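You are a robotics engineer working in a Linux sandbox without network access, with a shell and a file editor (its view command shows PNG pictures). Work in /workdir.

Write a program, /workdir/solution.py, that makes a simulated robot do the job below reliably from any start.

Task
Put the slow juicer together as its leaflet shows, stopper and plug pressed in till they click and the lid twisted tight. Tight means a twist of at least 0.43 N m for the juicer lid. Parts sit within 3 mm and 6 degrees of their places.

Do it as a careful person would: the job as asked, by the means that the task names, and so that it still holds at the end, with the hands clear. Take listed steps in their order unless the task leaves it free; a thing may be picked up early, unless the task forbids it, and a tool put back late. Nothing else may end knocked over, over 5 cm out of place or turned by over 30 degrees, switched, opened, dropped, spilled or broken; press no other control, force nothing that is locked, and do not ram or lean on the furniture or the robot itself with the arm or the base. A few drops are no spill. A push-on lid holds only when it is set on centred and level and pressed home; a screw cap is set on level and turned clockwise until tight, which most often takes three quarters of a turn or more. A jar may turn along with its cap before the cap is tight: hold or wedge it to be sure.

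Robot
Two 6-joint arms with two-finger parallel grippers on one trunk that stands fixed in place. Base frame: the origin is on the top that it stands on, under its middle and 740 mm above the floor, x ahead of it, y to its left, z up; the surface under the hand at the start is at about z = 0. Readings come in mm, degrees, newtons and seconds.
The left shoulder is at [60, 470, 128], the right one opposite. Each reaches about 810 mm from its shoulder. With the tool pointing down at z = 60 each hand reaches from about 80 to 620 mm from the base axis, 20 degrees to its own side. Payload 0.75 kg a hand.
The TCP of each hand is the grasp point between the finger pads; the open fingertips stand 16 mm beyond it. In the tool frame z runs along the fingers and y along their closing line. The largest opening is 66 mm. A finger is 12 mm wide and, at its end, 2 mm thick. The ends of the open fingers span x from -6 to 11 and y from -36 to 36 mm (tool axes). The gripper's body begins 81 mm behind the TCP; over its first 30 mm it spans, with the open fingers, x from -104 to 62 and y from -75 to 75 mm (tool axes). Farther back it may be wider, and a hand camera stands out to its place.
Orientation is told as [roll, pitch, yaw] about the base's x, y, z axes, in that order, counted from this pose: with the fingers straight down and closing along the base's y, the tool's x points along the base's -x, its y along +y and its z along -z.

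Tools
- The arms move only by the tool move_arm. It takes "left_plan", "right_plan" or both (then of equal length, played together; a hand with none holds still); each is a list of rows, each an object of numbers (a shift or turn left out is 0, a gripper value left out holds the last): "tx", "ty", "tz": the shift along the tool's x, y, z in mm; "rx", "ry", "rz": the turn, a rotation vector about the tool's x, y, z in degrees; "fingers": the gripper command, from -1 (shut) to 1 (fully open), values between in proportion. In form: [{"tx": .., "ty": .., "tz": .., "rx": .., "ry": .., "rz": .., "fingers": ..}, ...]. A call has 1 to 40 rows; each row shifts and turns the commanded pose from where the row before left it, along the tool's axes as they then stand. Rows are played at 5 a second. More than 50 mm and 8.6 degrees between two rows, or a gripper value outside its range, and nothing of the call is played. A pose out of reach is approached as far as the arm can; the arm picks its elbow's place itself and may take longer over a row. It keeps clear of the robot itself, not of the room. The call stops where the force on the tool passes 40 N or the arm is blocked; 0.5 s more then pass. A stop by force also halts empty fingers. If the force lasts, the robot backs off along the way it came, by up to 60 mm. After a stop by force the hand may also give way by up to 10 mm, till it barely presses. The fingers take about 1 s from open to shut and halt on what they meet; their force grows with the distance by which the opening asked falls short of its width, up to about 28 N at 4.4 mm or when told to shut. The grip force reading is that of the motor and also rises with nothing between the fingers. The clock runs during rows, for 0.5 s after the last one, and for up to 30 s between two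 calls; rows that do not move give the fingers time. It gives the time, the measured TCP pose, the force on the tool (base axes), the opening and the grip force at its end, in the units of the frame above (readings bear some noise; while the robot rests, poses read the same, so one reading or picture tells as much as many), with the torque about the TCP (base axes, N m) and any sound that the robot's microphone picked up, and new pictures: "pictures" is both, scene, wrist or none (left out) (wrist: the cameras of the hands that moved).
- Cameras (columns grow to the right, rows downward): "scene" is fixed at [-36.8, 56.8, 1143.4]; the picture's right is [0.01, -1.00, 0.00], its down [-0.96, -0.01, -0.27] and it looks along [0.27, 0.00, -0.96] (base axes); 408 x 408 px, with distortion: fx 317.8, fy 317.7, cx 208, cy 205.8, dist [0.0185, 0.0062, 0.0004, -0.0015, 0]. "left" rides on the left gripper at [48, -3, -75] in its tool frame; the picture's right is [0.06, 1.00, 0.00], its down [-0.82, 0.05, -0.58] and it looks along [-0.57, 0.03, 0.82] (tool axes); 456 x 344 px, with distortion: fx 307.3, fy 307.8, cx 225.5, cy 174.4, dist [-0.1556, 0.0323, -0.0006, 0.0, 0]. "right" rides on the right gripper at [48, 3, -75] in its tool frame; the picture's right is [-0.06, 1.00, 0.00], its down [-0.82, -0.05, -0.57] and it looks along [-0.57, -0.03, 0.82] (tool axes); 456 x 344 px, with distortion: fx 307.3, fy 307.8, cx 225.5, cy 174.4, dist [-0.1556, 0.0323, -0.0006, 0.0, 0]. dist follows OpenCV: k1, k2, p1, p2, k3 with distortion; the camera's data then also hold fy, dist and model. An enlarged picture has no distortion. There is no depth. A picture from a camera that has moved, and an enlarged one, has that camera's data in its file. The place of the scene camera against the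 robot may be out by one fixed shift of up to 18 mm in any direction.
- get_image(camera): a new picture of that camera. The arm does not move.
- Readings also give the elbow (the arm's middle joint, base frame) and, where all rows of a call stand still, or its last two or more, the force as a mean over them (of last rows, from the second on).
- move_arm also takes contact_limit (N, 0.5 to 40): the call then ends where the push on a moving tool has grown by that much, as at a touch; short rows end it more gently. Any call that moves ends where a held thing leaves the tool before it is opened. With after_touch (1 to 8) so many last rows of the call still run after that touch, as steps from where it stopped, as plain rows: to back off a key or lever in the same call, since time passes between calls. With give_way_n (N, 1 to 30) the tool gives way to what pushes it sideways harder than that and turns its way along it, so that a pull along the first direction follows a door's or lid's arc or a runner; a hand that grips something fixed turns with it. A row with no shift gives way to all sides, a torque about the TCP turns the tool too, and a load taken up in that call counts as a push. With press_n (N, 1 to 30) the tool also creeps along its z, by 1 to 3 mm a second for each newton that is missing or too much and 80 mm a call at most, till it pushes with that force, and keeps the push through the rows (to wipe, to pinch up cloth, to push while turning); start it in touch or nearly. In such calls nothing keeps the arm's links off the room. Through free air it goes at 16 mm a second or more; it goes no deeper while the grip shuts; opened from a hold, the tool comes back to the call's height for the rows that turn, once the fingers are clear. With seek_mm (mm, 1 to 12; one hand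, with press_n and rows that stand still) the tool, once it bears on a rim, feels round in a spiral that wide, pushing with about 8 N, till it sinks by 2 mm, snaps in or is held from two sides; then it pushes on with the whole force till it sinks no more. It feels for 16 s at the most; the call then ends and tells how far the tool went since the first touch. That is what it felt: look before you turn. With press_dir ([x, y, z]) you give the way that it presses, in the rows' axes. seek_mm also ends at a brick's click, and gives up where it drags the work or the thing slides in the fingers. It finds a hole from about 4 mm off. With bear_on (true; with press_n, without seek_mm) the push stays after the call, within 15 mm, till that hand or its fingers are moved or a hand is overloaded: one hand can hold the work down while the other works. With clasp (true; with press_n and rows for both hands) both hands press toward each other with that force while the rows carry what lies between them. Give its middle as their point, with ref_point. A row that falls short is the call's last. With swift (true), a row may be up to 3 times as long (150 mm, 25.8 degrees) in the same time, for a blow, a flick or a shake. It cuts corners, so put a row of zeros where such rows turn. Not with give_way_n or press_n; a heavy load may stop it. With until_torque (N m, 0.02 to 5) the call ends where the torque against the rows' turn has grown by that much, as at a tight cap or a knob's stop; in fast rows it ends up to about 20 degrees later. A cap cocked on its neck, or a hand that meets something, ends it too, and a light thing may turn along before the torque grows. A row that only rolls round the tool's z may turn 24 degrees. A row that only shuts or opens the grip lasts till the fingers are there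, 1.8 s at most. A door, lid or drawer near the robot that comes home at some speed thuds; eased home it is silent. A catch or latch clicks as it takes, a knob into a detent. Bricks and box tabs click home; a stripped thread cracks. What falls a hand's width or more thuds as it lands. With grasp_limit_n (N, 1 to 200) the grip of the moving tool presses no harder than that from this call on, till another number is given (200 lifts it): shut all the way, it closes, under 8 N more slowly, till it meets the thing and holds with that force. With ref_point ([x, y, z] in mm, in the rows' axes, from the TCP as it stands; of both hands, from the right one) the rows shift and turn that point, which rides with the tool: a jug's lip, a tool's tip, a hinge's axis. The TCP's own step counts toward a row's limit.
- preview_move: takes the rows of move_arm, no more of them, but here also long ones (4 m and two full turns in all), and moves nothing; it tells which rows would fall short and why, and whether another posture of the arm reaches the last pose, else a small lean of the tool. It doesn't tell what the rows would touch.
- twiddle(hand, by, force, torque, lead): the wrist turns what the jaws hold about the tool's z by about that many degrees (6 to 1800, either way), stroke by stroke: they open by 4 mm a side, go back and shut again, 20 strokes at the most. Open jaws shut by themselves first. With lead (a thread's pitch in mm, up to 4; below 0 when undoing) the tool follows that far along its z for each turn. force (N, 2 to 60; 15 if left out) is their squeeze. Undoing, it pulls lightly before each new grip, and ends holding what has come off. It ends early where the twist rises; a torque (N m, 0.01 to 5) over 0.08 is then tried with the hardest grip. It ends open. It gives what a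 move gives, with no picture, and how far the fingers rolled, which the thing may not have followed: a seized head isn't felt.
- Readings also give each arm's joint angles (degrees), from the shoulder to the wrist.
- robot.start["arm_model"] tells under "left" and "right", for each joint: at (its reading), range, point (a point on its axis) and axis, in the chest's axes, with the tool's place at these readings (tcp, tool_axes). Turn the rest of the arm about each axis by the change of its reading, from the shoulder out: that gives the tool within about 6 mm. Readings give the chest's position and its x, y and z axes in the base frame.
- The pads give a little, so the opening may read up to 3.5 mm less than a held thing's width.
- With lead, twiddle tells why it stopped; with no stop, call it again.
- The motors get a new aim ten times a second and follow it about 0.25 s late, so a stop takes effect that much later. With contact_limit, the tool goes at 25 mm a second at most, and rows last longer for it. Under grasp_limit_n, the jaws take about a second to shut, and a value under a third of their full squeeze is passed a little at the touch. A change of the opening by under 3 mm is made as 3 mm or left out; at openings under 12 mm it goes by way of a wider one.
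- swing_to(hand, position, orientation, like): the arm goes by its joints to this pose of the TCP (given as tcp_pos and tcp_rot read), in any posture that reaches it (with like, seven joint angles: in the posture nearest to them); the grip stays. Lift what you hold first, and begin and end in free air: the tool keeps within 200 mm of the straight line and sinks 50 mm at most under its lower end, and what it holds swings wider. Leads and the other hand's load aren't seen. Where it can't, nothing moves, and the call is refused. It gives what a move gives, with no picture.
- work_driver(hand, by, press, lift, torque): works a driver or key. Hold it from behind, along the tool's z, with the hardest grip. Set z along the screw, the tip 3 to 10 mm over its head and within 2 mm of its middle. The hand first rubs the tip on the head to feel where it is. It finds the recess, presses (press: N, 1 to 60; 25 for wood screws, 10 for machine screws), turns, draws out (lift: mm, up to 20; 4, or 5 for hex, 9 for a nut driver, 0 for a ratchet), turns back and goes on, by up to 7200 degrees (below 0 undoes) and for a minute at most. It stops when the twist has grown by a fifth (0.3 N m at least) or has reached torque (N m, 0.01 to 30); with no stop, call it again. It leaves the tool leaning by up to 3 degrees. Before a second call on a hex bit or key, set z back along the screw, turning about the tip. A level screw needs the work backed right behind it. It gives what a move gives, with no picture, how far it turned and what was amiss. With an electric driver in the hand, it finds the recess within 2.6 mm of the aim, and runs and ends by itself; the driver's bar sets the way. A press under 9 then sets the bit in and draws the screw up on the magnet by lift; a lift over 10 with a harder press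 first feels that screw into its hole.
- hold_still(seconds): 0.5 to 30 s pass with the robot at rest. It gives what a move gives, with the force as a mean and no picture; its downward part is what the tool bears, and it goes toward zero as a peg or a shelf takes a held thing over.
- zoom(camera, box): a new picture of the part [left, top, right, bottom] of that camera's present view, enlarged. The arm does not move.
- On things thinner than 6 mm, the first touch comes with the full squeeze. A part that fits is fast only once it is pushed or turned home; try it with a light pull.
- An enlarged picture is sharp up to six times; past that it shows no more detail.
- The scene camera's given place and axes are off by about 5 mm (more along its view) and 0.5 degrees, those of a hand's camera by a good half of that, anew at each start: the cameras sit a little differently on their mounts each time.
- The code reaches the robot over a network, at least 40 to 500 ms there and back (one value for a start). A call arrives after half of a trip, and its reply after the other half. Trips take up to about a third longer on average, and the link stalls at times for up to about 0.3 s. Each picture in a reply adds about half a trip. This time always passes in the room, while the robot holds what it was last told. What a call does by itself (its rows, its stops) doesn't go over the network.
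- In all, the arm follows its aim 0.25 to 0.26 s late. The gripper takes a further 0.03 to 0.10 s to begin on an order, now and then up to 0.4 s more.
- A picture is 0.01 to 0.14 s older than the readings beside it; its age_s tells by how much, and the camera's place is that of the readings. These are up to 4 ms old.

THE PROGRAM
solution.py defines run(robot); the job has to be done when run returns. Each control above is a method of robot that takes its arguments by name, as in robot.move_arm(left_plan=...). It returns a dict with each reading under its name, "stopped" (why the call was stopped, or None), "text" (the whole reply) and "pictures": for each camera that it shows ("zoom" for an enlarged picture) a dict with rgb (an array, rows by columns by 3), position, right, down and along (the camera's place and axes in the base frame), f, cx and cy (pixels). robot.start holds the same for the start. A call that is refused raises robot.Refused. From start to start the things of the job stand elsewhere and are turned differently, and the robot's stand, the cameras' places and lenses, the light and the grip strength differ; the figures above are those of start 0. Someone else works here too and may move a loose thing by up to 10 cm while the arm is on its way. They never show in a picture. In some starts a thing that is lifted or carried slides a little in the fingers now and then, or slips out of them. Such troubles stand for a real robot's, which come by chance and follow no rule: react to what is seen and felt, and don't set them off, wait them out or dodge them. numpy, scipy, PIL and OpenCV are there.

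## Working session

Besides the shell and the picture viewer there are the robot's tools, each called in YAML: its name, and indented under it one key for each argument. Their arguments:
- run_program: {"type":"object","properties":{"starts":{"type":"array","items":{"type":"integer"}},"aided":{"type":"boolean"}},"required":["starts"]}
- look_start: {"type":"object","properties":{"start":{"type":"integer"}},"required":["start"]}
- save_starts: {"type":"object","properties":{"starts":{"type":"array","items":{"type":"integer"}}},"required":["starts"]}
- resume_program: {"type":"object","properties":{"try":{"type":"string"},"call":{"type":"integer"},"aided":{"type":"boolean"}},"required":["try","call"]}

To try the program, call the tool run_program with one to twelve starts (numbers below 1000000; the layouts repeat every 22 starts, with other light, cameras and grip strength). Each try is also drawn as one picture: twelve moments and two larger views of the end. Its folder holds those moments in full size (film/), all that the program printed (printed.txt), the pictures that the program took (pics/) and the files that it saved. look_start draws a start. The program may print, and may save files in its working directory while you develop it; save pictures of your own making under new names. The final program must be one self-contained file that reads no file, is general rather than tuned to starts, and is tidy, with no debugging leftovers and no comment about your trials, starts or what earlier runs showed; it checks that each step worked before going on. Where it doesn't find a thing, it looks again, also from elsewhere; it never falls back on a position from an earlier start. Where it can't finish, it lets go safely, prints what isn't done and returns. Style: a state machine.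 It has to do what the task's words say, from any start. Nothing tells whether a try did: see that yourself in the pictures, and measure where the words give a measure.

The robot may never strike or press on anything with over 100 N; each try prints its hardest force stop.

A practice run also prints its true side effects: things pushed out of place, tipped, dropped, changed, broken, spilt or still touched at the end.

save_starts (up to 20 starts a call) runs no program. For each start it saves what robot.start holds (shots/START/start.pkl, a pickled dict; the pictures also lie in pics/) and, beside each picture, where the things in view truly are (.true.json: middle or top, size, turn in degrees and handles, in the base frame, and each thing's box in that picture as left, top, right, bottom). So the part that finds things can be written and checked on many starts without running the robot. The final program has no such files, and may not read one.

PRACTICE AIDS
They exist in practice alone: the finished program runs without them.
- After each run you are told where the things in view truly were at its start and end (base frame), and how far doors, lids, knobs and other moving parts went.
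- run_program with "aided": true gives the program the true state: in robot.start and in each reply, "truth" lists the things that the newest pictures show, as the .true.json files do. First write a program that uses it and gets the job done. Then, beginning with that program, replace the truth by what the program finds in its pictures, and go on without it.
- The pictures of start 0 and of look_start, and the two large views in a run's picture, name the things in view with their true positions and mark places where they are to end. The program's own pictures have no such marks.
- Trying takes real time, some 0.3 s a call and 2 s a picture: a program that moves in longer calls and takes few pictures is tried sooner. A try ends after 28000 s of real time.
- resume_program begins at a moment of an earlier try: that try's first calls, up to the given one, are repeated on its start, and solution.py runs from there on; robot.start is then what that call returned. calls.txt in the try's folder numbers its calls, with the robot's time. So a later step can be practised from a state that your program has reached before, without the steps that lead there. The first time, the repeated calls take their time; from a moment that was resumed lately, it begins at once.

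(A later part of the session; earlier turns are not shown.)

run_program:
  starts: [97,118,47,114,133,112]
  aided: true

```text
start 97: the program ran to its end; ended at 271 s after 95 calls; force stops 0; side effects: none; picture: runs/047_start97/film.png
truly, at the start (base frame, mm): juicer base middle [361.0, -65.0, 69.0], turned -90.0 degrees; juice cup middle [267.0, -417.0, 35.0], turned -94.0 degrees; pulp cup middle [516.0, -340.0, 35.0], turned -160.0 degrees; foam sieve middle [217.0, -182.0, 12.0], turned 110.0 degrees; juicer drum middle [521.0, 203.0, 25.0], turned -90.0 degrees; shaft seal middle [228.0, -43.0, 5.0], turned -127.0 degrees; wiper cage middle [490.0, -500.0, 28.0], turned -118.0 degrees; juice strainer middle [649.0, -372.0, 33.0], turned 163.0 degrees; juicer auger middle [290.0, -329.0, 35.0], turned -88.0 degrees; feed hopper middle [514.0, -227.0, 18.0], turned -92.0 degrees; food pusher middle [307.0, 162.0, 40.0], turned -153.0 degrees; drip stopper middle [155.0, 61.0, 11.0], turned -20.0 degrees; pulp plug middle [245.0, 94.0, 11.0], turned 128.0 degrees; juicer lid middle [357.0, 317.0, 46.0], turned 116.0 degrees; juicer leaflet middle [684.0, -70.0, 133.0], turned -90.0 degrees
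truly, at the end (base frame, mm): juicer base middle [361.0, -65.0, 69.0], turned -90.0 degrees; juice cup middle [267.0, -417.0, 35.0], turned -94.0 degrees; pulp cup middle [516.0, -340.0, 35.0], turned -160.0 degrees; foam sieve middle [217.0, -182.0, 12.0], turned 110.0 degrees; juicer drum middle [521.0, 203.0, 25.0], turned -90.0 degrees; shaft seal middle [228.0, -43.0, 5.0], turned -127.0 degrees; wiper cage middle [490.0, -500.0, 28.0], turned -118.0 degrees; juice strainer middle [649.0, -372.0, 33.0], turned 163.0 degrees; juicer auger middle [290.0, -329.0, 35.0], turned -88.0 degrees; feed hopper middle [514.0, -227.0, 18.0], turned -92.0 degrees; food pusher middle [307.0, 162.0, 40.0], turned -153.0 degrees; pulp plug middle [245.0, 94.0, 11.0], turned 128.0 degrees; juicer lid middle [357.0, 317.0, 46.0], turned 116.0 degrees; puzzle board middle [360.0, 810.0, 33.0], turned -90.0 degrees; feeder cover middle [200.0, -715.0, 15.0], turned -90.0 degrees; nectar basin middle [200.0, -950.0, 34.0], turned -90.0 degrees

start 118: the program ran to its end; ended at 248 s after 92 calls; force stops 0; side effects: none; picture: runs/047_start118/film.png
truly, at the start (base frame, mm): juicer base middle [320.0, -70.0, 69.0], turned -90.0 degrees; juice cup middle [228.0, -385.0, 35.0], turned 12.0 degrees; pulp cup middle [264.0, -513.0, 35.0], turned 75.0 degrees; foam sieve middle [161.0, -211.0, 12.0], turned -107.0 degrees; juicer drum middle [475.0, 190.0, 25.0], turned -90.0 degrees; shaft seal middle [156.0, -124.0, 5.0], turned -175.0 degrees; wiper cage middle [354.0, -339.0, 28.0], turned -94.0 degrees; juice strainer middle [571.0, -400.0, 33.0], turned -117.0 degrees; juicer auger middle [404.0, -457.0, 35.0], turned 69.0 degrees; feed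 hopper middle [467.0, -40.0, 18.0], turned -77.0 degrees; food pusher middle [183.0, 13.0, 40.0], turned 69.0 degrees; drip stopper middle [212.0, -76.0, 11.0], turned 16.0 degrees; pulp plug middle [127.0, -343.0, 11.0], turned -26.0 degrees; juicer lid middle [136.0, 165.0, 46.0], turned -91.0 degrees; puzzle wheel middle [445.0, 535.0, 11.0], turned -90.0 degrees; puzzle slider middle [325.0, 565.0, 14.0], turned -90.0 degrees
truly, at the end (base frame, mm): juicer base middle [320.0, -70.0, 69.0], turned -90.0 degrees; juice cup middle [228.0, -385.0, 35.0], turned 12.0 degrees; pulp cup middle [264.0, -513.0, 35.0], turned 75.0 degrees; foam sieve middle [161.0, -211.0, 12.0], turned -107.0 degrees; juicer drum middle [475.0, 190.0, 25.0], turned -90.0 degrees; shaft seal middle [156.0, -124.0, 5.0], turned -175.0 degrees; wiper cage middle [354.0, -339.0, 28.0], turned -94.0 degrees; juice strainer middle [571.0, -400.0, 33.0], turned -117.0 degrees; juicer auger middle [404.0, -457.0, 35.0], turned 69.0 degrees; feed hopper middle [467.0, -40.0, 18.0], turned -77.0 degrees; food pusher middle [183.0, 13.0, 40.0], turned 69.0 degrees; drip stopper middle [212.0, -76.0, 11.0], turned 16.0 degrees; pulp plug middle [127.0, -343.0, 11.0], turned -26.0 degrees; juicer lid middle [136.0, 165.0, 46.0], turned -91.0 degrees; feeder leaflet middle [429.0, -950.0, 133.0], turned -90.0 degrees; feeder cover middle [150.0, -715.0, 15.0], turned -90.0 degrees

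start 47: the program ran to its end; ended at 123 s after 51 calls; force stops 0; side effects: none; picture: runs/047_start47/film.png
truly, at the start (base frame, mm): juicer base middle [320.0, -70.0, 69.0], turned -90.0 degrees; juice cup middle [240.0, -371.0, 35.0], turned -180.0 degrees; pulp cup middle [206.0, -481.0, 35.0], turned 88.0 degrees; foam sieve middle [105.0, -225.0, 12.0], turned -63.0 degrees; juicer drum middle [475.0, 190.0, 25.0], turned -90.0 degrees; shaft seal middle [118.0, -92.0, 5.0], turned 66.0 degrees; wiper cage middle [424.0, -326.0, 28.0], turned 3.0 degrees; juice strainer middle [575.0, -385.0, 33.0], turned -132.0 degrees; juicer auger middle [402.0, -435.0, 35.0], turned 162.0 degrees; feed hopper middle [467.0, -201.0, 18.0], turned -84.0 degrees; food pusher middle [187.0, -2.0, 40.0], turned 159.0 degrees; drip stopper middle [360.0, 177.0, 11.0], turned 73.0 degrees; pulp plug middle [107.0, -341.0, 11.0], turned -76.0 degrees; juicer lid middle [140.0, 125.0, 46.0], turned -99.0 degrees; puzzle slider middle [325.0, 480.0, 14.0], turned -90.0 degrees; locking bone middle [235.0, 480.0, 11.0], turned -90.0 degrees
truly, at the end (base frame, mm): juicer base middle [320.0, -70.0, 69.0], turned -90.0 degrees; juice cup middle [240.0, -371.0, 35.0], turned -180.0 degrees; pulp cup middle [206.0, -481.0, 35.0], turned 88.0 degrees; foam sieve middle [105.0, -225.0, 12.0], turned -63.0 degrees; juicer drum middle [475.0, 190.0, 25.0], turned -90.0 degrees; shaft seal middle [118.0, -92.0, 5.0], turned 66.0 degrees; wiper cage middle [424.0, -326.0, 28.0], turned 3.0 degrees; juice strainer middle [575.0, -385.0, 33.0], turned -132.0 degrees; juicer auger middle [402.0, -435.0, 35.0], turned 162.0 degrees; feed hopper middle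 [467.0, -201.0, 18.0], turned -84.0 degrees; food pusher middle [187.0, -2.0, 40.0], turned 159.0 degrees; drip stopper middle [360.0, 177.0, 11.0], turned 73.0 degrees; pulp plug middle [107.0, -341.0, 11.0], turned -76.0 degrees; juicer lid middle [140.0, 125.0, 46.0], turned -99.0 degrees; feeder leaflet middle [429.0, -950.0, 133.0], turned -90.0 degrees; puzzle slider middle [325.0, 565.0, 14.0], turned -90.0 degrees

start 114: the program ran to its end; ended at 267 s after 97 calls; force stops 0; side effects: none; picture: runs/047_start114/film.png
truly, at the start (base frame, mm): juicer base middle [289.0, -67.0, 69.0], turned -87.0 degrees; juice cup middle [140.0, -271.0, 35.0], turned -119.0 degrees; pulp cup middle [340.0, -497.0, 35.0], turned 97.0 degrees; foam sieve middle [119.0, -164.0, 12.0], turned 83.0 degrees; juicer drum middle [454.0, 179.0, 25.0], turned -89.0 degrees; shaft seal middle [163.0, -9.0, 5.0], turned 30.0 degrees; wiper cage middle [320.0, -349.0, 28.0], turned -144.0 degrees; juice strainer middle [613.0, -373.0, 33.0], turned -140.0 degrees; juicer auger middle [475.0, -465.0, 35.0], turned -180.0 degrees; feed hopper middle [471.0, -191.0, 18.0], turned -91.0 degrees; food pusher middle [107.0, 53.0, 40.0], turned -22.0 degrees; drip stopper middle [409.0, -12.0, 11.0], turned 149.0 degrees; pulp plug middle [487.0, 20.0, 11.0], turned 94.0 degrees; juicer lid middle [191.0, 239.0, 46.0], turned -87.0 degrees; puzzle slider middle [325.0, 480.0, 14.0], turned -90.0 degrees; puzzle wheel middle [445.0, 535.0, 11.0], turned -90.0 degrees
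truly, at the end (base frame, mm): juicer base middle [289.0, -67.0, 69.0], turned -87.0 degrees; juice cup middle [140.0, -271.0, 35.0], turned -119.0 degrees; pulp cup middle [340.0, -497.0, 35.0], turned 97.0 degrees; foam sieve middle [119.0, -164.0, 12.0], turned 83.0 degrees; juicer drum middle [454.0, 179.0, 25.0], turned -89.0 degrees; shaft seal middle [163.0, -9.0, 5.0], turned 30.0 degrees; wiper cage middle [320.0, -349.0, 28.0], turned -144.0 degrees; juice strainer middle [613.0, -373.0, 33.0], turned -140.0 degrees; juicer auger middle [475.0, -465.0, 35.0], turned -180.0 degrees; feed hopper middle [471.0, -191.0, 18.0], turned -91.0 degrees; food pusher middle [107.0, 53.0, 40.0], turned -22.0 degrees; drip stopper middle [409.0, -12.0, 11.0], turned 149.0 degrees; pulp plug middle [487.0, 20.0, 11.0], turned 94.0 degrees; juicer lid middle [191.0, 239.0, 46.0], turned -87.0 degrees; puzzle board middle [310.0, 810.0, 33.0], turned -90.0 degrees; feeder leaflet middle [429.0, -950.0, 133.0], turned -90.0 degrees
survey: the base has been moved
survey: the base has been moved

start 133: the program ran to its end; ended at 292 s after 97 calls; force stops 0; side effects: none; picture: runs/047_start133/film.png
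truly, at the start (base frame, mm): juicer base middle [320.0, -70.0, 69.0], turned -90.0 degrees; juice cup middle [257.0, -351.0, 35.0], turned -74.0 degrees; pulp cup middle [257.0, -463.0, 35.0], turned 127.0 degrees; foam sieve middle [186.0, -211.0, 12.0], turned -83.0 degrees; juicer drum middle [475.0, 190.0, 25.0], turned -90.0 degrees; shaft seal middle [49.0, 126.0, 5.0], turned -8.0 degrees; wiper cage middle [423.0, -332.0, 28.0], turned -77.0 degrees; juice strainer middle [585.0, -383.0, 33.0], turned 179.0 degrees; juicer auger middle [529.0, -491.0, 35.0], turned 78.0 degrees; feed hopper middle [465.0, -131.0, 18.0], turned -85.0 degrees; food pusher middle [172.0, 96.0, 40.0], turned -153.0 degrees; drip stopper middle [192.0, -138.0, 11.0], turned -83.0 degrees; pulp plug middle [80.0, -243.0, 11.0], turned 125.0 degrees; juicer lid middle [275.0, 244.0, 46.0], turned -86.0 degrees; puzzle slider middle [325.0, 480.0, 14.0], turned -90.0 degrees; puzzle wheel middle [445.0, 535.0, 11.0], turned -90.0 degrees
truly, at the end (base frame, mm): juicer base middle [320.0, -70.0, 69.0], turned -90.0 degrees; juice cup middle [257.0, -351.0, 35.0], turned -74.0 degrees; pulp cup middle [257.0, -463.0, 35.0], turned 127.0 degrees; foam sieve middle [186.0, -211.0, 12.0], turned -83.0 degrees; juicer drum middle [475.0, 190.0, 25.0], turned -90.0 degrees; shaft seal middle [49.0, 126.0, 5.0], turned -8.0 degrees; wiper cage middle [423.0, -332.0, 28.0], turned -77.0 degrees; juice strainer middle [585.0, -383.0, 33.0], turned 179.0 degrees; juicer auger middle [529.0, -491.0, 35.0], turned 78.0 degrees; feed hopper middle [465.0, -131.0, 18.0], turned -85.0 degrees; food pusher middle [172.0, 96.0, 40.0], turned -153.0 degrees; drip stopper middle [192.0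, -138.0, 11.0], turned -83.0 degrees; pulp plug middle [80.0, -243.0, 11.0], turned 125.0 degrees; juicer lid middle [275.0, 244.0, 46.0], turned -86.0 degrees; puzzle slider middle [325.0, 565.0, 14.0], turned -90.0 degrees; feeder leaflet middle [429.0, -950.0, 133.0], turned -90.0 degrees

start 112: the program ran to its end; ended at 264 s after 90 calls; force stops 0; side effects: none; picture: runs/047_start112/film.png
truly, at the start (base frame, mm): juicer base middle [370.0, -70.0, 69.0], turned -90.0 degrees; juice cup middle [185.0, -383.0, 35.0], turned 1.0 degrees; pulp cup middle [291.0, -330.0, 35.0], turned 14.0 degrees; foam sieve middle [221.0, -174.0, 12.0], turned -157.0 degrees; juicer drum middle [525.0, 190.0, 25.0], turned -90.0 degrees; shaft seal middle [518.0, -45.0, 5.0], turned -54.0 degrees; wiper cage middle [457.0, -325.0, 28.0], turned -94.0 degrees; juice strainer middle [636.0, -415.0, 33.0], turned 118.0 degrees; juicer auger middle [493.0, -447.0, 35.0], turned -176.0 degrees; feed hopper middle [525.0, -200.0, 18.0], turned -90.0 degrees; food pusher middle [104.0, 69.0, 40.0], turned -53.0 degrees; drip stopper middle [498.0, -106.0, 11.0], turned 148.0 degrees; pulp plug middle [237.0, -11.0, 11.0], turned -87.0 degrees; juicer lid middle [346.0, 214.0, 46.0], turned 169.0 degrees; locking bone middle [285.0, 480.0, 11.0], turned -90.0 degrees; puzzle slider middle [375.0, 480.0, 14.0], turned -90.0 degrees
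truly, at the end (base frame, mm): juicer base middle [370.0, -70.0, 69.0], turned -90.0 degrees; juice cup middle [185.0, -383.0, 35.0], turned 1.0 degrees; pulp cup middle [291.0, -330.0, 35.0], turned 14.0 degrees; foam sieve middle [221.0, -174.0, 12.0], turned -157.0 degrees; juicer drum middle [525.0, 190.0, 25.0], turned -90.0 degrees; shaft seal middle [518.0, -45.0, 5.0], turned -54.0 degrees; wiper cage middle [457.0, -325.0, 28.0], turned -94.0 degrees; juice strainer middle [636.0, -415.0, 33.0], turned 118.0 degrees; juicer auger middle [493.0, -447.0, 35.0], turned -176.0 degrees; feed hopper middle [525.0, -200.0, 18.0], turned -90.0 degrees; food pusher middle [104.0, 69.0, 40.0], turned -53.0 degrees; drip stopper middle [498.0, -106.0, 11.0], turned 148.0 degrees; pulp plug middle [237.0, -11.0, 11.0], turned -87.0 degrees; juicer lid middle [346.0, 214.0, 46.0], turned 169.0 degrees; feeder cover middle [200.0, -715.0, 15.0], turned -90.0 degrees; nectar basin middle [200.0, -950.0, 34.0], turned -90.0 degrees
```

```bash
cd /workdir && ls runs | tail -20 && for s in 97 118 47 114 133 112; do echo "=== $s"; grep -v "^  " runs/047_start$s/log.txt | cut -c1-260 | head -60; done
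```

```text
042_start2
042_start27
042_start28
042_start29
042_start31
042_start33
042_start7
042_start9
043_start45
043_start46
043_start47
043_start48
043_start49
043_start50
047_start112
047_start114
047_start118
047_start133
047_start47
047_start97
=== 97
 > survey call 0 t 0 real 0
 > calibrate call 27 t 59 real 119
 off [-1.1 -0.3] yaw -0.6 [0.1 -0.1 -0.1 -0.3 -0.5 -4.9 -2.8 1.1 -2.2 0.2 0.1 0.0 0.8 0.2 4.0 0.3 -0.1 -0.2] [0.2 -0.0 0.5 -0.5 0.9 -1.6 3.3 -0.7 0.9 -0.0 -0.2 0.1 3.1 1.3 -2.4 0.1 0.3 0.1]
 > survey call 70 t 231 real 267
RESULT strayed {'pusher', 'stopper'} missing ['stopper'] leaflet [683.9 -55.9] base 0.0 hopper 2.6 sieve 1.7 pulp cup 3.1 juice cup 2.2 seal 1.5 drum 1.7 plug 1.5 lid 3.5 cage 4.2 strainer 3.8 auger 2.0 pusher 1.7 drum yaw -0.8 t 269
=== 118
 > survey call 0 t 0 real 0
 > calibrate call 25 t 11 real 115
 off [-4.1 6.8] yaw -0.6 [-0.3 0.2 -0.3 3.3 0.2 1.6 -1.4 2.1 -1.2 0.2 -0.1 -0.2 -1.1 -3.7 -0.1 -0.2 0.3 0.3] [0.3 -0.3 -0.1 0.0 0.2 0.3 -8.0 4.5 -1.1 0.1 0.2 0.2 0.9 -0.9 -2.6 -0.2 -0.0 -0.0]
 > survey call 70 t 221 real 278
RESULT strayed {'pusher'} missing [] leaflet [633.3 -30.7] base 0.0 hopper 1.0 drum 1.3 sieve 1.9 lid 2.3 juice cup 2.4 seal 1.1 pulp cup 4.2 plug 2.8 cage 2.4 strainer 4.1 stopper 0.3 auger 3.7 pusher 1.0 drum yaw 0.5 t 231
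=== 47
 > survey call 0 t 0 real 0
 > calibrate call 27 t 61 real 147
 > survey call 27 t 61 real 147
RESULT strayed {'pusher', 'auger', 'strainer', 'plug'} missing ['stopper'] leaflet [637.5 -120.3] base 0.0 hopper 2.0 sieve 2.3 lid 3.1 pulp cup 4.4 juice cup 3.5 cage 3.3 seal 2.3 drum 3.5 plug 3.3 strainer 5.0 auger 4.4 pusher 2.2 drum yaw -0.6 t 122
=== 114
 > survey call 0 t 0 real 0
 PRINT survey: the base has been moved
 PRINT survey: the base has been moved
 > calibrate call 27 t 56 real 119
 off [1.7 -2.3] yaw -0.1 [0.1 0.3 -0.4 0.0 -1.6 -1.4 -3.7 -2.4 -1.3 0.2 -0.0 0.1 0.2 -0.6 -0.3 -0.4 0.1 0.0] [0.4 -0.1 -0.0 -0.7 -2.7 -2.5 -9.8 -4.3 0.3 -0.1 0.1 0.2 0.2 3.2 1.3 -0.1 0.1 -0.0]
 > survey call 72 t 231 real 277
RESULT strayed {'pusher'} missing [] leaflet [632.7 -63.8] base 0.0 hopper 0.7 drum 2.8 sieve 2.1 pulp cup 3.1 juice cup 3.5 plug 2.1 seal 1.0 cage 1.9 stopper 1.8 lid 0.4 strainer 2.2 auger 1.8 pusher 0.6 drum yaw -0.1 t 266
=== 133
 > survey call 0 t 0 real 0
 > calibrate call 27 t 57 real 130
 off [1.0 -5.3] yaw 0.3 [0.1 -0.1 -0.1 -1.3 0.3 -1.0 0.0 -3.0 -1.0 -0.2 0.1 0.1 0.7 -0.5 -4.3 -0.2 -0.1 -0.1] [0.3 0.2 0.2 -3.7 3.7 -4.5 18.5 1.3 0.4 -0.3 -0.2 0.2 1.1 0.2 0.0 -0.3 0.1 -0.1]
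 > survey call 73 t 252 real 297
RESULT strayed {'pusher'} missing [] leaflet [634.9 -89.9] base 0.0 hopper 1.0 sieve 0.4 juice cup 0.3 drum 0.4 seal 0.5 lid 0.3 cage 0.4 pulp cup 0.6 plug 0.5 auger 0.6 strainer 0.9 stopper 0.3 pusher 0.6 drum yaw -0.0 t 289
=== 112
 > survey call 0 t 0 real 0
 > calibrate call 25 t 11 real 123
 off [4.3 -0.9] yaw -0.0 [0.3 -0.3 -0.0 -1.8 -1.5 0.7 -0.7 1.3 -0.0 0.2 0.5 0.2 -0.1 -0.3 -3.8 -0.4 -0.0 0.0] [-0.3 0.4 0.1 2.6 1.7 2.9 8.1 -4.4 -0.2 -0.0 -0.3 -0.2 -0.0 -1.3 -0.5 -0.0 0.3 0.2]
 > survey call 68 t 231 real 284
RESULT strayed {'strainer'} missing [] leaflet [684.3 -74.4] base 0.0 sieve 3.3 drum 2.6 hopper 4.8 lid 4.2 seal 3.1 juice cup 6.2 plug 1.0 pulp cup 5.7 stopper 3.3 auger 10.6 pusher 3.5 cage 8.3 strainer 11.1 drum yaw -0.5 t 241
```

```bash
cd /workdir && wc -l src/*.py
```

```text
   98 src/a_maths.py
  226 src/b_shapes.py
  218 src/c_vision.py
  249 src/d_arm.py
  153 src/e_room.py
  228 src/f_parts.py
  185 src/g_scene.py
  597 src/h_job.py
 1954 total
```

```bash
cd /workdir && cat src/h_job.py | sed -n 1,300p
```

```text
# ---------------------------------------------------------------- the job

CALIBRATION_VIEWS = ((0, 0, 0, 260), (70, 15, 0, 250), (-70, 15, 0, 250), (150, 35, 0, 240), (0, 10, 25, 220),
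                     (0, 10, -25, 220), (-150, 45, 10, 240), (100, 30, -20, 200), (-100, 30, 20, 200), (0, -12, 0, 190))
TIGHT, TIGHTEST = 0.52, 0.66    # N m on the lid as the wrist reads it, friction allowed for: enough, and the aim
PATIENCE = 12                   # troubles with one part before the job is given up
HOPS = [(radius * math.cos(2.4 * k), radius * math.sin(2.4 * k), (0, 2, -2, 3.5, -3.5)[k % 5])
        for k, radius in enumerate(0.75 * np.sqrt(np.arange(12)))]


class Job:
    """The state machine. Each state is a method that returns the next one; Trouble leads to recover."""

    def __init__(self, robot):
        self.robot = robot
        self.arms = [Arm(robot, "right"), Arm(robot, "left")]
        self.room = Room()
        self.scene_error = np.eye(4)
        self.backdrop = None    # a picture of the scene with the parts left out
        self.calibrated = False
        self.move = None
        self.troubles = 0
        self.fastened = set()

    def run(self):
        state = self.survey
        while state:
            try:
                state = state()
            except (Trouble, self.robot.Refused) as trouble:
                print(f"{state.__name__}: {trouble}")
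                self.troubles += 1
                state = getattr(trouble, "remedy", None) or self.recover
                if self.troubles >= PATIENCE:
                    state = self.give_up if self.troubles < PATIENCE + 3 else None
        for part in PARTS:
            if part.name not in self.room.seated:
                print(f"Not done: the {part.name} is not in its place.")

    @property
    def next_part(self):
        return next((part for part in PARTS if part.name not in self.room.seated), None)

    @property
    def missing(self):
        return [part.name for part in PARTS if part.name not in self.room.poses]

    # ---- ways

    def travel(self, arm, pose, opening=None):
        """Takes the hand, with what it holds, through free air to a pose."""
        goal = arm.reach(pose, -2)
        if goal is None:
            raise Trouble(f"the {arm.side} arm does not reach there")
        arm.synchronise()
        points = hand_points(max(arm.opening, opening or 0))
        if self.move and self.move.holding and self.move.arm is arm:
            points = np.r_[points, apply(inverse(self.move.grasp), self.move.part.shape.points[::5])]
        arm.trim = np.zeros(6)
        arm.follow(self.room.route(arm, goal, points), opening)

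    def park(self, but=None, place=parking):
        """Swings the arms out to the sides, where they hide nothing and are out of each other's way."""
        for arm in self.arms:
            pose = place(arm)
            if arm is not but and norm(arm.miss(pose, FINGERTIPS)) > 40:
                self.travel(arm, pose)

    def back_off(self, arm, opening):
        """Stops pushing, opens the fingers and draws them away."""
        arm.synchronise()
        here = arm.tool()
        arm.grip(opening)
        arm.slide(here @ shift(0, 0, -25), 5)
        arm.slide(here @ BACK, 10)

    def over_shaft(self, height):
        """The right arm takes over, upright over the shaft; returns its pose with the fingertips at this height."""
        arm = self.move.arm = self.arms[0]
        self.park(but=arm)
        base = self.room.poses["base"][:3, 3]
        return standing(*base + UP * (height + FINGERTIPS[2]), bearing(base - arm.shoulder[:3, 3])) @ TOOL_DOWN

    # ---- looks

    def overview(self, unseen):
        """The scene camera's picture without the robot in it; the arms step aside for what is yet unseen."""
        eye = np.array(self.robot.start["pictures"]["scene"]["position"], float)
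        self.park(place=lambda arm: least_hiding(arm, eye, unseen))
        shot = overhead(self.robot)
        picture = Picture(shot, self.scene_error @ camera_pose(shot))
        picture.hidden[shot["rgb"].max(2) == 0] = 1
        for corners in MAST + [body for arm in self.arms for body in bodies(arm, arm.joints)]:
            picture.hide(corners)
        return picture

    def view(self, arms, point, turn, pitch, roll, distance):
        """Takes a hand's camera to about this view of a point; returns its arm, or None if none gets there."""
        arms = sorted(arms, key=lambda arm: norm(point - arm.shoulder[:3, 3]))
        for more, arm in itertools.product((0, 10, 20, 30), arms):
            pose = viewpoint(arm, point, turn, pitch + more, roll, distance)
            joints = arm.reach(pose, 3)
            if joints is not None and self.room.clearance(arm, [joints], hand_points(66)) > 35:
                self.park(but=arm)
                self.travel(arm, pose, 66)
                return arm
        return None

    def locate(self, picture, name, guess, spread):
        """The part's pose near the guess in a picture, or None if its edges and colour don't show there."""
        shape = SHAPES[name]
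        found = fit([picture], shape, guess, spread, shift(*guess[:3, 3]), self.room.blockers(name))
        faint = not shape.clear and Finder(picture, self.room).colour(name, found.pose) < 0.12
        enough = 0.6 if faint else 0.36 if shape.clear or tilt(guess) > 45 else 0.52
        return found.pose if found.support > enough else None

    def check_hold(self):
        """Finds how the part really sits in the fingers."""
        move, arm, part = self.move, self.move.arm, self.move.part
        picture, tool = arm.look(), arm.tool()
        enough = 0.42 if part.shape.clear else 0.55
        for spread in ((1, 1, 2, 2.5, 2.5, 3.5), (5, 2, 6, 7, 12, 8), (5, 2, 6, 7, 30, 8)):
            squashes = [tool @ np.diag([1, share, 1, 1]) @ inverse(move.grasp) for share in part.squashes]
            found, guess = max(((fit([picture], part.shape, guess, spread, tool @ shift(0, 0, 12)), guess)
                                for guess in squashes), key=lambda pair: pair[0].merit)
            if found.support > enough or arm.empty:
                break
        if found.support >= (enough if arm.empty else enough - 0.1):
            move.grasp = move.grasp @ inverse(tool) @ guess @ np.linalg.inv(found.pose) @ tool
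        elif move.to_seat or arm.empty:
            raise Trouble(f"the {part.name} doesn't show in the fingers")
        return picture

    def off_seat(self, part):
        """How far the part is beside and above its seat, and how much it is tilted."""
        off = inverse(self.room.seat(part)) @ self.room.poses[part.name]
        return norm(off[:2, 3]), off[2, 3], tilt(off)

    # ---- states: finding

    def survey(self):
        """The scene camera finds the base and the loose parts; where one is missing, the arms step aside."""
        room, unseen, sightings = self.room, np.ones(len(WORKSPACE)), []
        for _ in range(3):
            picture = self.overview(unseen)
            unseen[picture.holds(WORKSPACE)] /= 20
            finder = Finder(picture, room, self.backdrop)
            if "base" not in room.poses and not self.find_base(finder):
                continue
            picture.hide(apply(room.leaflet, SHEET))
            self.follow_base(picture)
            for name, pose in list(room.poses.items()):
                on_table = name != "base" and apply(pose, SHAPES[name].points)[:, 2].min() < 8
                if on_table and finder.in_view(name, pose):
                    score, room.poses[name] = finder.confirm(name, pose)
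                    if score < (SURE if name in room.strayed else LIKELY):
                        del room.poses[name]
            sightings += finder.sightings(self.missing, table_points(*TABLE, 4), toppled=self.calibrated)
            room.adopt(sightings, SURE)
            if all(map(self.near_juicer, self.missing)):
                break
        if "base" not in room.poses:
            raise Trouble("the scene camera doesn't find the base")
        if self.calibrated and not self.missing and not self.backdrop:
            self.backdrop = picture
            for shape, pose in room.blockers():
                picture.hide(apply(pose, shape.points))
        room.adopt(sightings, POSSIBLE)
        return self.choose if self.calibrated else self.calibrate

    def near_juicer(self, name):
        """Whether a part was last seen so near the juicer that this, not an arm, may hide it."""
        room = self.room
        return name in room.last_seen and norm((room.last_seen[name] - room.poses["base"][:3, 3])[:2]) < 180

    def find_base(self, finder):
        """Finds the base, whose size also tells the scene camera's height, and the leaflet behind it."""
        score, pose = finder.candidates("base", [np.eye(4)], table_points((150, -350), (600, 250), 4))[0]
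        if score < 0.55:
            return False
        pose = pose @ spin(2, 180 * (pose[1, 0] > 0))
        pose = fit([finder.picture], SHAPES["base"], pose, (5, 5, 12, 0, 0, 1)).pose
        self.scene_error = shift(0, 0, -pose[2, 3])
        finder.picture.pose = self.scene_error @ finder.picture.pose
        self.room.poses["base"] = self.scene_error @ pose
        leaflet = finder.leaflet()
        if leaflet is not None:
            self.room.leaflet = leaflet
        return True

    def follow_base(self, picture):
        """If the base has been moved, notes where it and the parts on it are now."""
        room, base = self.room, self.room.poses["base"]
        found = fit([picture], SHAPES["base"], base, (40, 40, 0, 0, 0, 6), blockers=room.blockers("base"))
        way = unscrew(inverse(base) @ found.pose)
        if found.support > 0.55 and (norm(way[:2]) > 2 or abs(way[5]) > 1.2):
            print("survey: the base has been moved")
            room.shift(found.pose @ inverse(base), ("base", *room.seated))
            self.calibrated = self.move is not None

    def calibrate(self):
        """Each hand's camera sees the base from several sides, which tells the errors of its arm."""
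        room, base_shape = self.room, SHAPES["base"]
        for arm, spread in zip(self.arms, ((15, 15, 1), (0.1, 0.1, 0.02))):
            start, sightings = room.poses["base"], []
            for view in CALIBRATION_VIEWS:
                base = room.poses["base"]
                if not self.view([arm], apply(base, (0, 0, 90)), *view):
                    continue
                picture, blockers = arm.look(), room.blockers("base")
                doubt = np.array([18, 18, 8, 2.5, 2.5, 3]) * (1 if len(sightings) < 3 else 0.4)
                found = fit([picture], base_shape, base, doubt, base @ shift(0, 0, 100), blockers, 5)
                found = fit([picture], base_shape, found.pose, (3, 3, 3, 1, 1, 1), blockers=blockers)
                if found.support > 0.55:
                    sightings.append(sighting(arm.joints, picture, found))
                    change = adjust(arm, start, spread, sightings) @ inverse(base)
                    room.shift(change, list(room.poses))
                    room.leaflet, self.scene_error = change @ room.leaflet, change @ self.scene_error
            if len(sightings) < 5:
                raise Trouble(f"the {arm.side} hand's camera doesn't find the base")
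        self.calibrated = True
        return self.survey

    def search(self):
        """The hands' cameras look for a part that the scene camera doesn't find: at its seat, then all round."""
        room, part = self.room, self.next_part
        seat, base, sightings = room.seat(part), room.poses["base"], []
        if self.near_juicer(part.name) and room.doubt(part.name, seat[:3, 3]) < 0.3:
            room.poses[part.name] = seat
            return self.inspect
        spots = apply(base, [(x, y, 0) for x in (-330, -140, 140, 330) for y in (-150, 150)] + [(0, 0, 0), (330, 330, 0)])
        for spot in sorted(spots, key=lambda spot: norm(spot - room.last_seen.get(part.name, base[:3, 3]))):
            arm = self.view(self.arms, spot, 20 * (self.troubles % 3 - 1), 0, 0, 400)
            if arm:
                sightings += Finder(arm.look(), room).sightings([part.name], room.resting_spots(), toppled=True)
                room.adopt(sightings, SURE)
            if part.name in room.poses:
                return self.inspect
        room.adopt(sightings, POSSIBLE)
        if part.name not in room.poses:
            raise Trouble(f"the {part.name} is nowhere to be seen")
        return self.inspect

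    def inspect(self):
        """A hand's camera looks from three sides at a part that has strayed or sits badly, to see how it rests."""
        room, part, finders = self.room, self.next_part, []
        seat, guesses = room.seat(part), [room.poses[part.name]]
        middle = apply(guesses[0], (0, 0, part.shape.height / 2))
        for turn in (-110, 0, 110, 55, -55, 165):
            arm = len(finders) < 3 and self.view(self.arms, middle, turn + 20 * (self.troubles % 3 - 1), 0, 0, 230)
            if arm:
                finders.append(Finder(arm.look(), room))
        room.strayed.discard(part.name)
        if not finders:
            return self.choose
        if norm((seat[:3, 3] - middle)[:2]) < 50:
            guesses += [shift(0, 0, share * (part.drop + part.entry)) @ seat for share in (0, 0.3, 0.6, 0.9)]
        room.lose(part.name)
        spots = room.resting_spots()
        score, pose = best_rest(finders, part.name, spots[norm((spots - middle)[:, :2]) < 50], guesses)
        if score < 0.52 - 0.05 * len(finders):
            raise Trouble(f"the {part.name} is not where it seemed to be", self.search if self.troubles % 2 else None)
        room.in_vain[part.name].clear()
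        room.poses[part.name], room.last_seen[part.name] = pose, pose[:3, 3]
        state = self.judge()
        return self.choose if state in (None, self.click) else state

    # ---- states: carrying

    def choose(self):
        part = self.next_part
        if part is None:
            self.park()
            return None
        if part.name not in self.room.poses:
            return self.search
        if part.name in self.room.strayed:
            return self.inspect
        move = plan(self.room, self.arms, part)
        if move is None:
            self.room.lose(part.name)
            raise Trouble(f"no arm can take the {part.name}")
        self.move = move
        move.touch_up = part.name in STANDING_FREE and "drum" in self.room.seated and self.off_seat(part)[0] < 10
        return self.approach

    def approach(self):
        """Takes the hand near the part and has a close look at it."""
        move, arm, part = self.move, self.move.arm, self.move.part
        self.park(but=arm)
        self.travel(arm, move.source @ move.grasp @ BACK, part.opening)
        move.source = self.room.poses[part.name] = self.look_at_source()
        return self.judge() or self.grasp

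    def look_at_source(self):
        """Where the hand's camera now sees the part that is to be taken; where it was, if a neighbour hides it."""
        move, part, picture = self.move, self.move.part, self.move.arm.look()
        points, toppled = apply(move.source, part.shape.points), tilt(move.source) > 45
        on_table = move.source[2, 3] < 5 and not toppled
        if on_table and picture.sees(points, self.room.blockers(part.name)).sum() < 0.4 * picture.sees(points, ()).sum():
```

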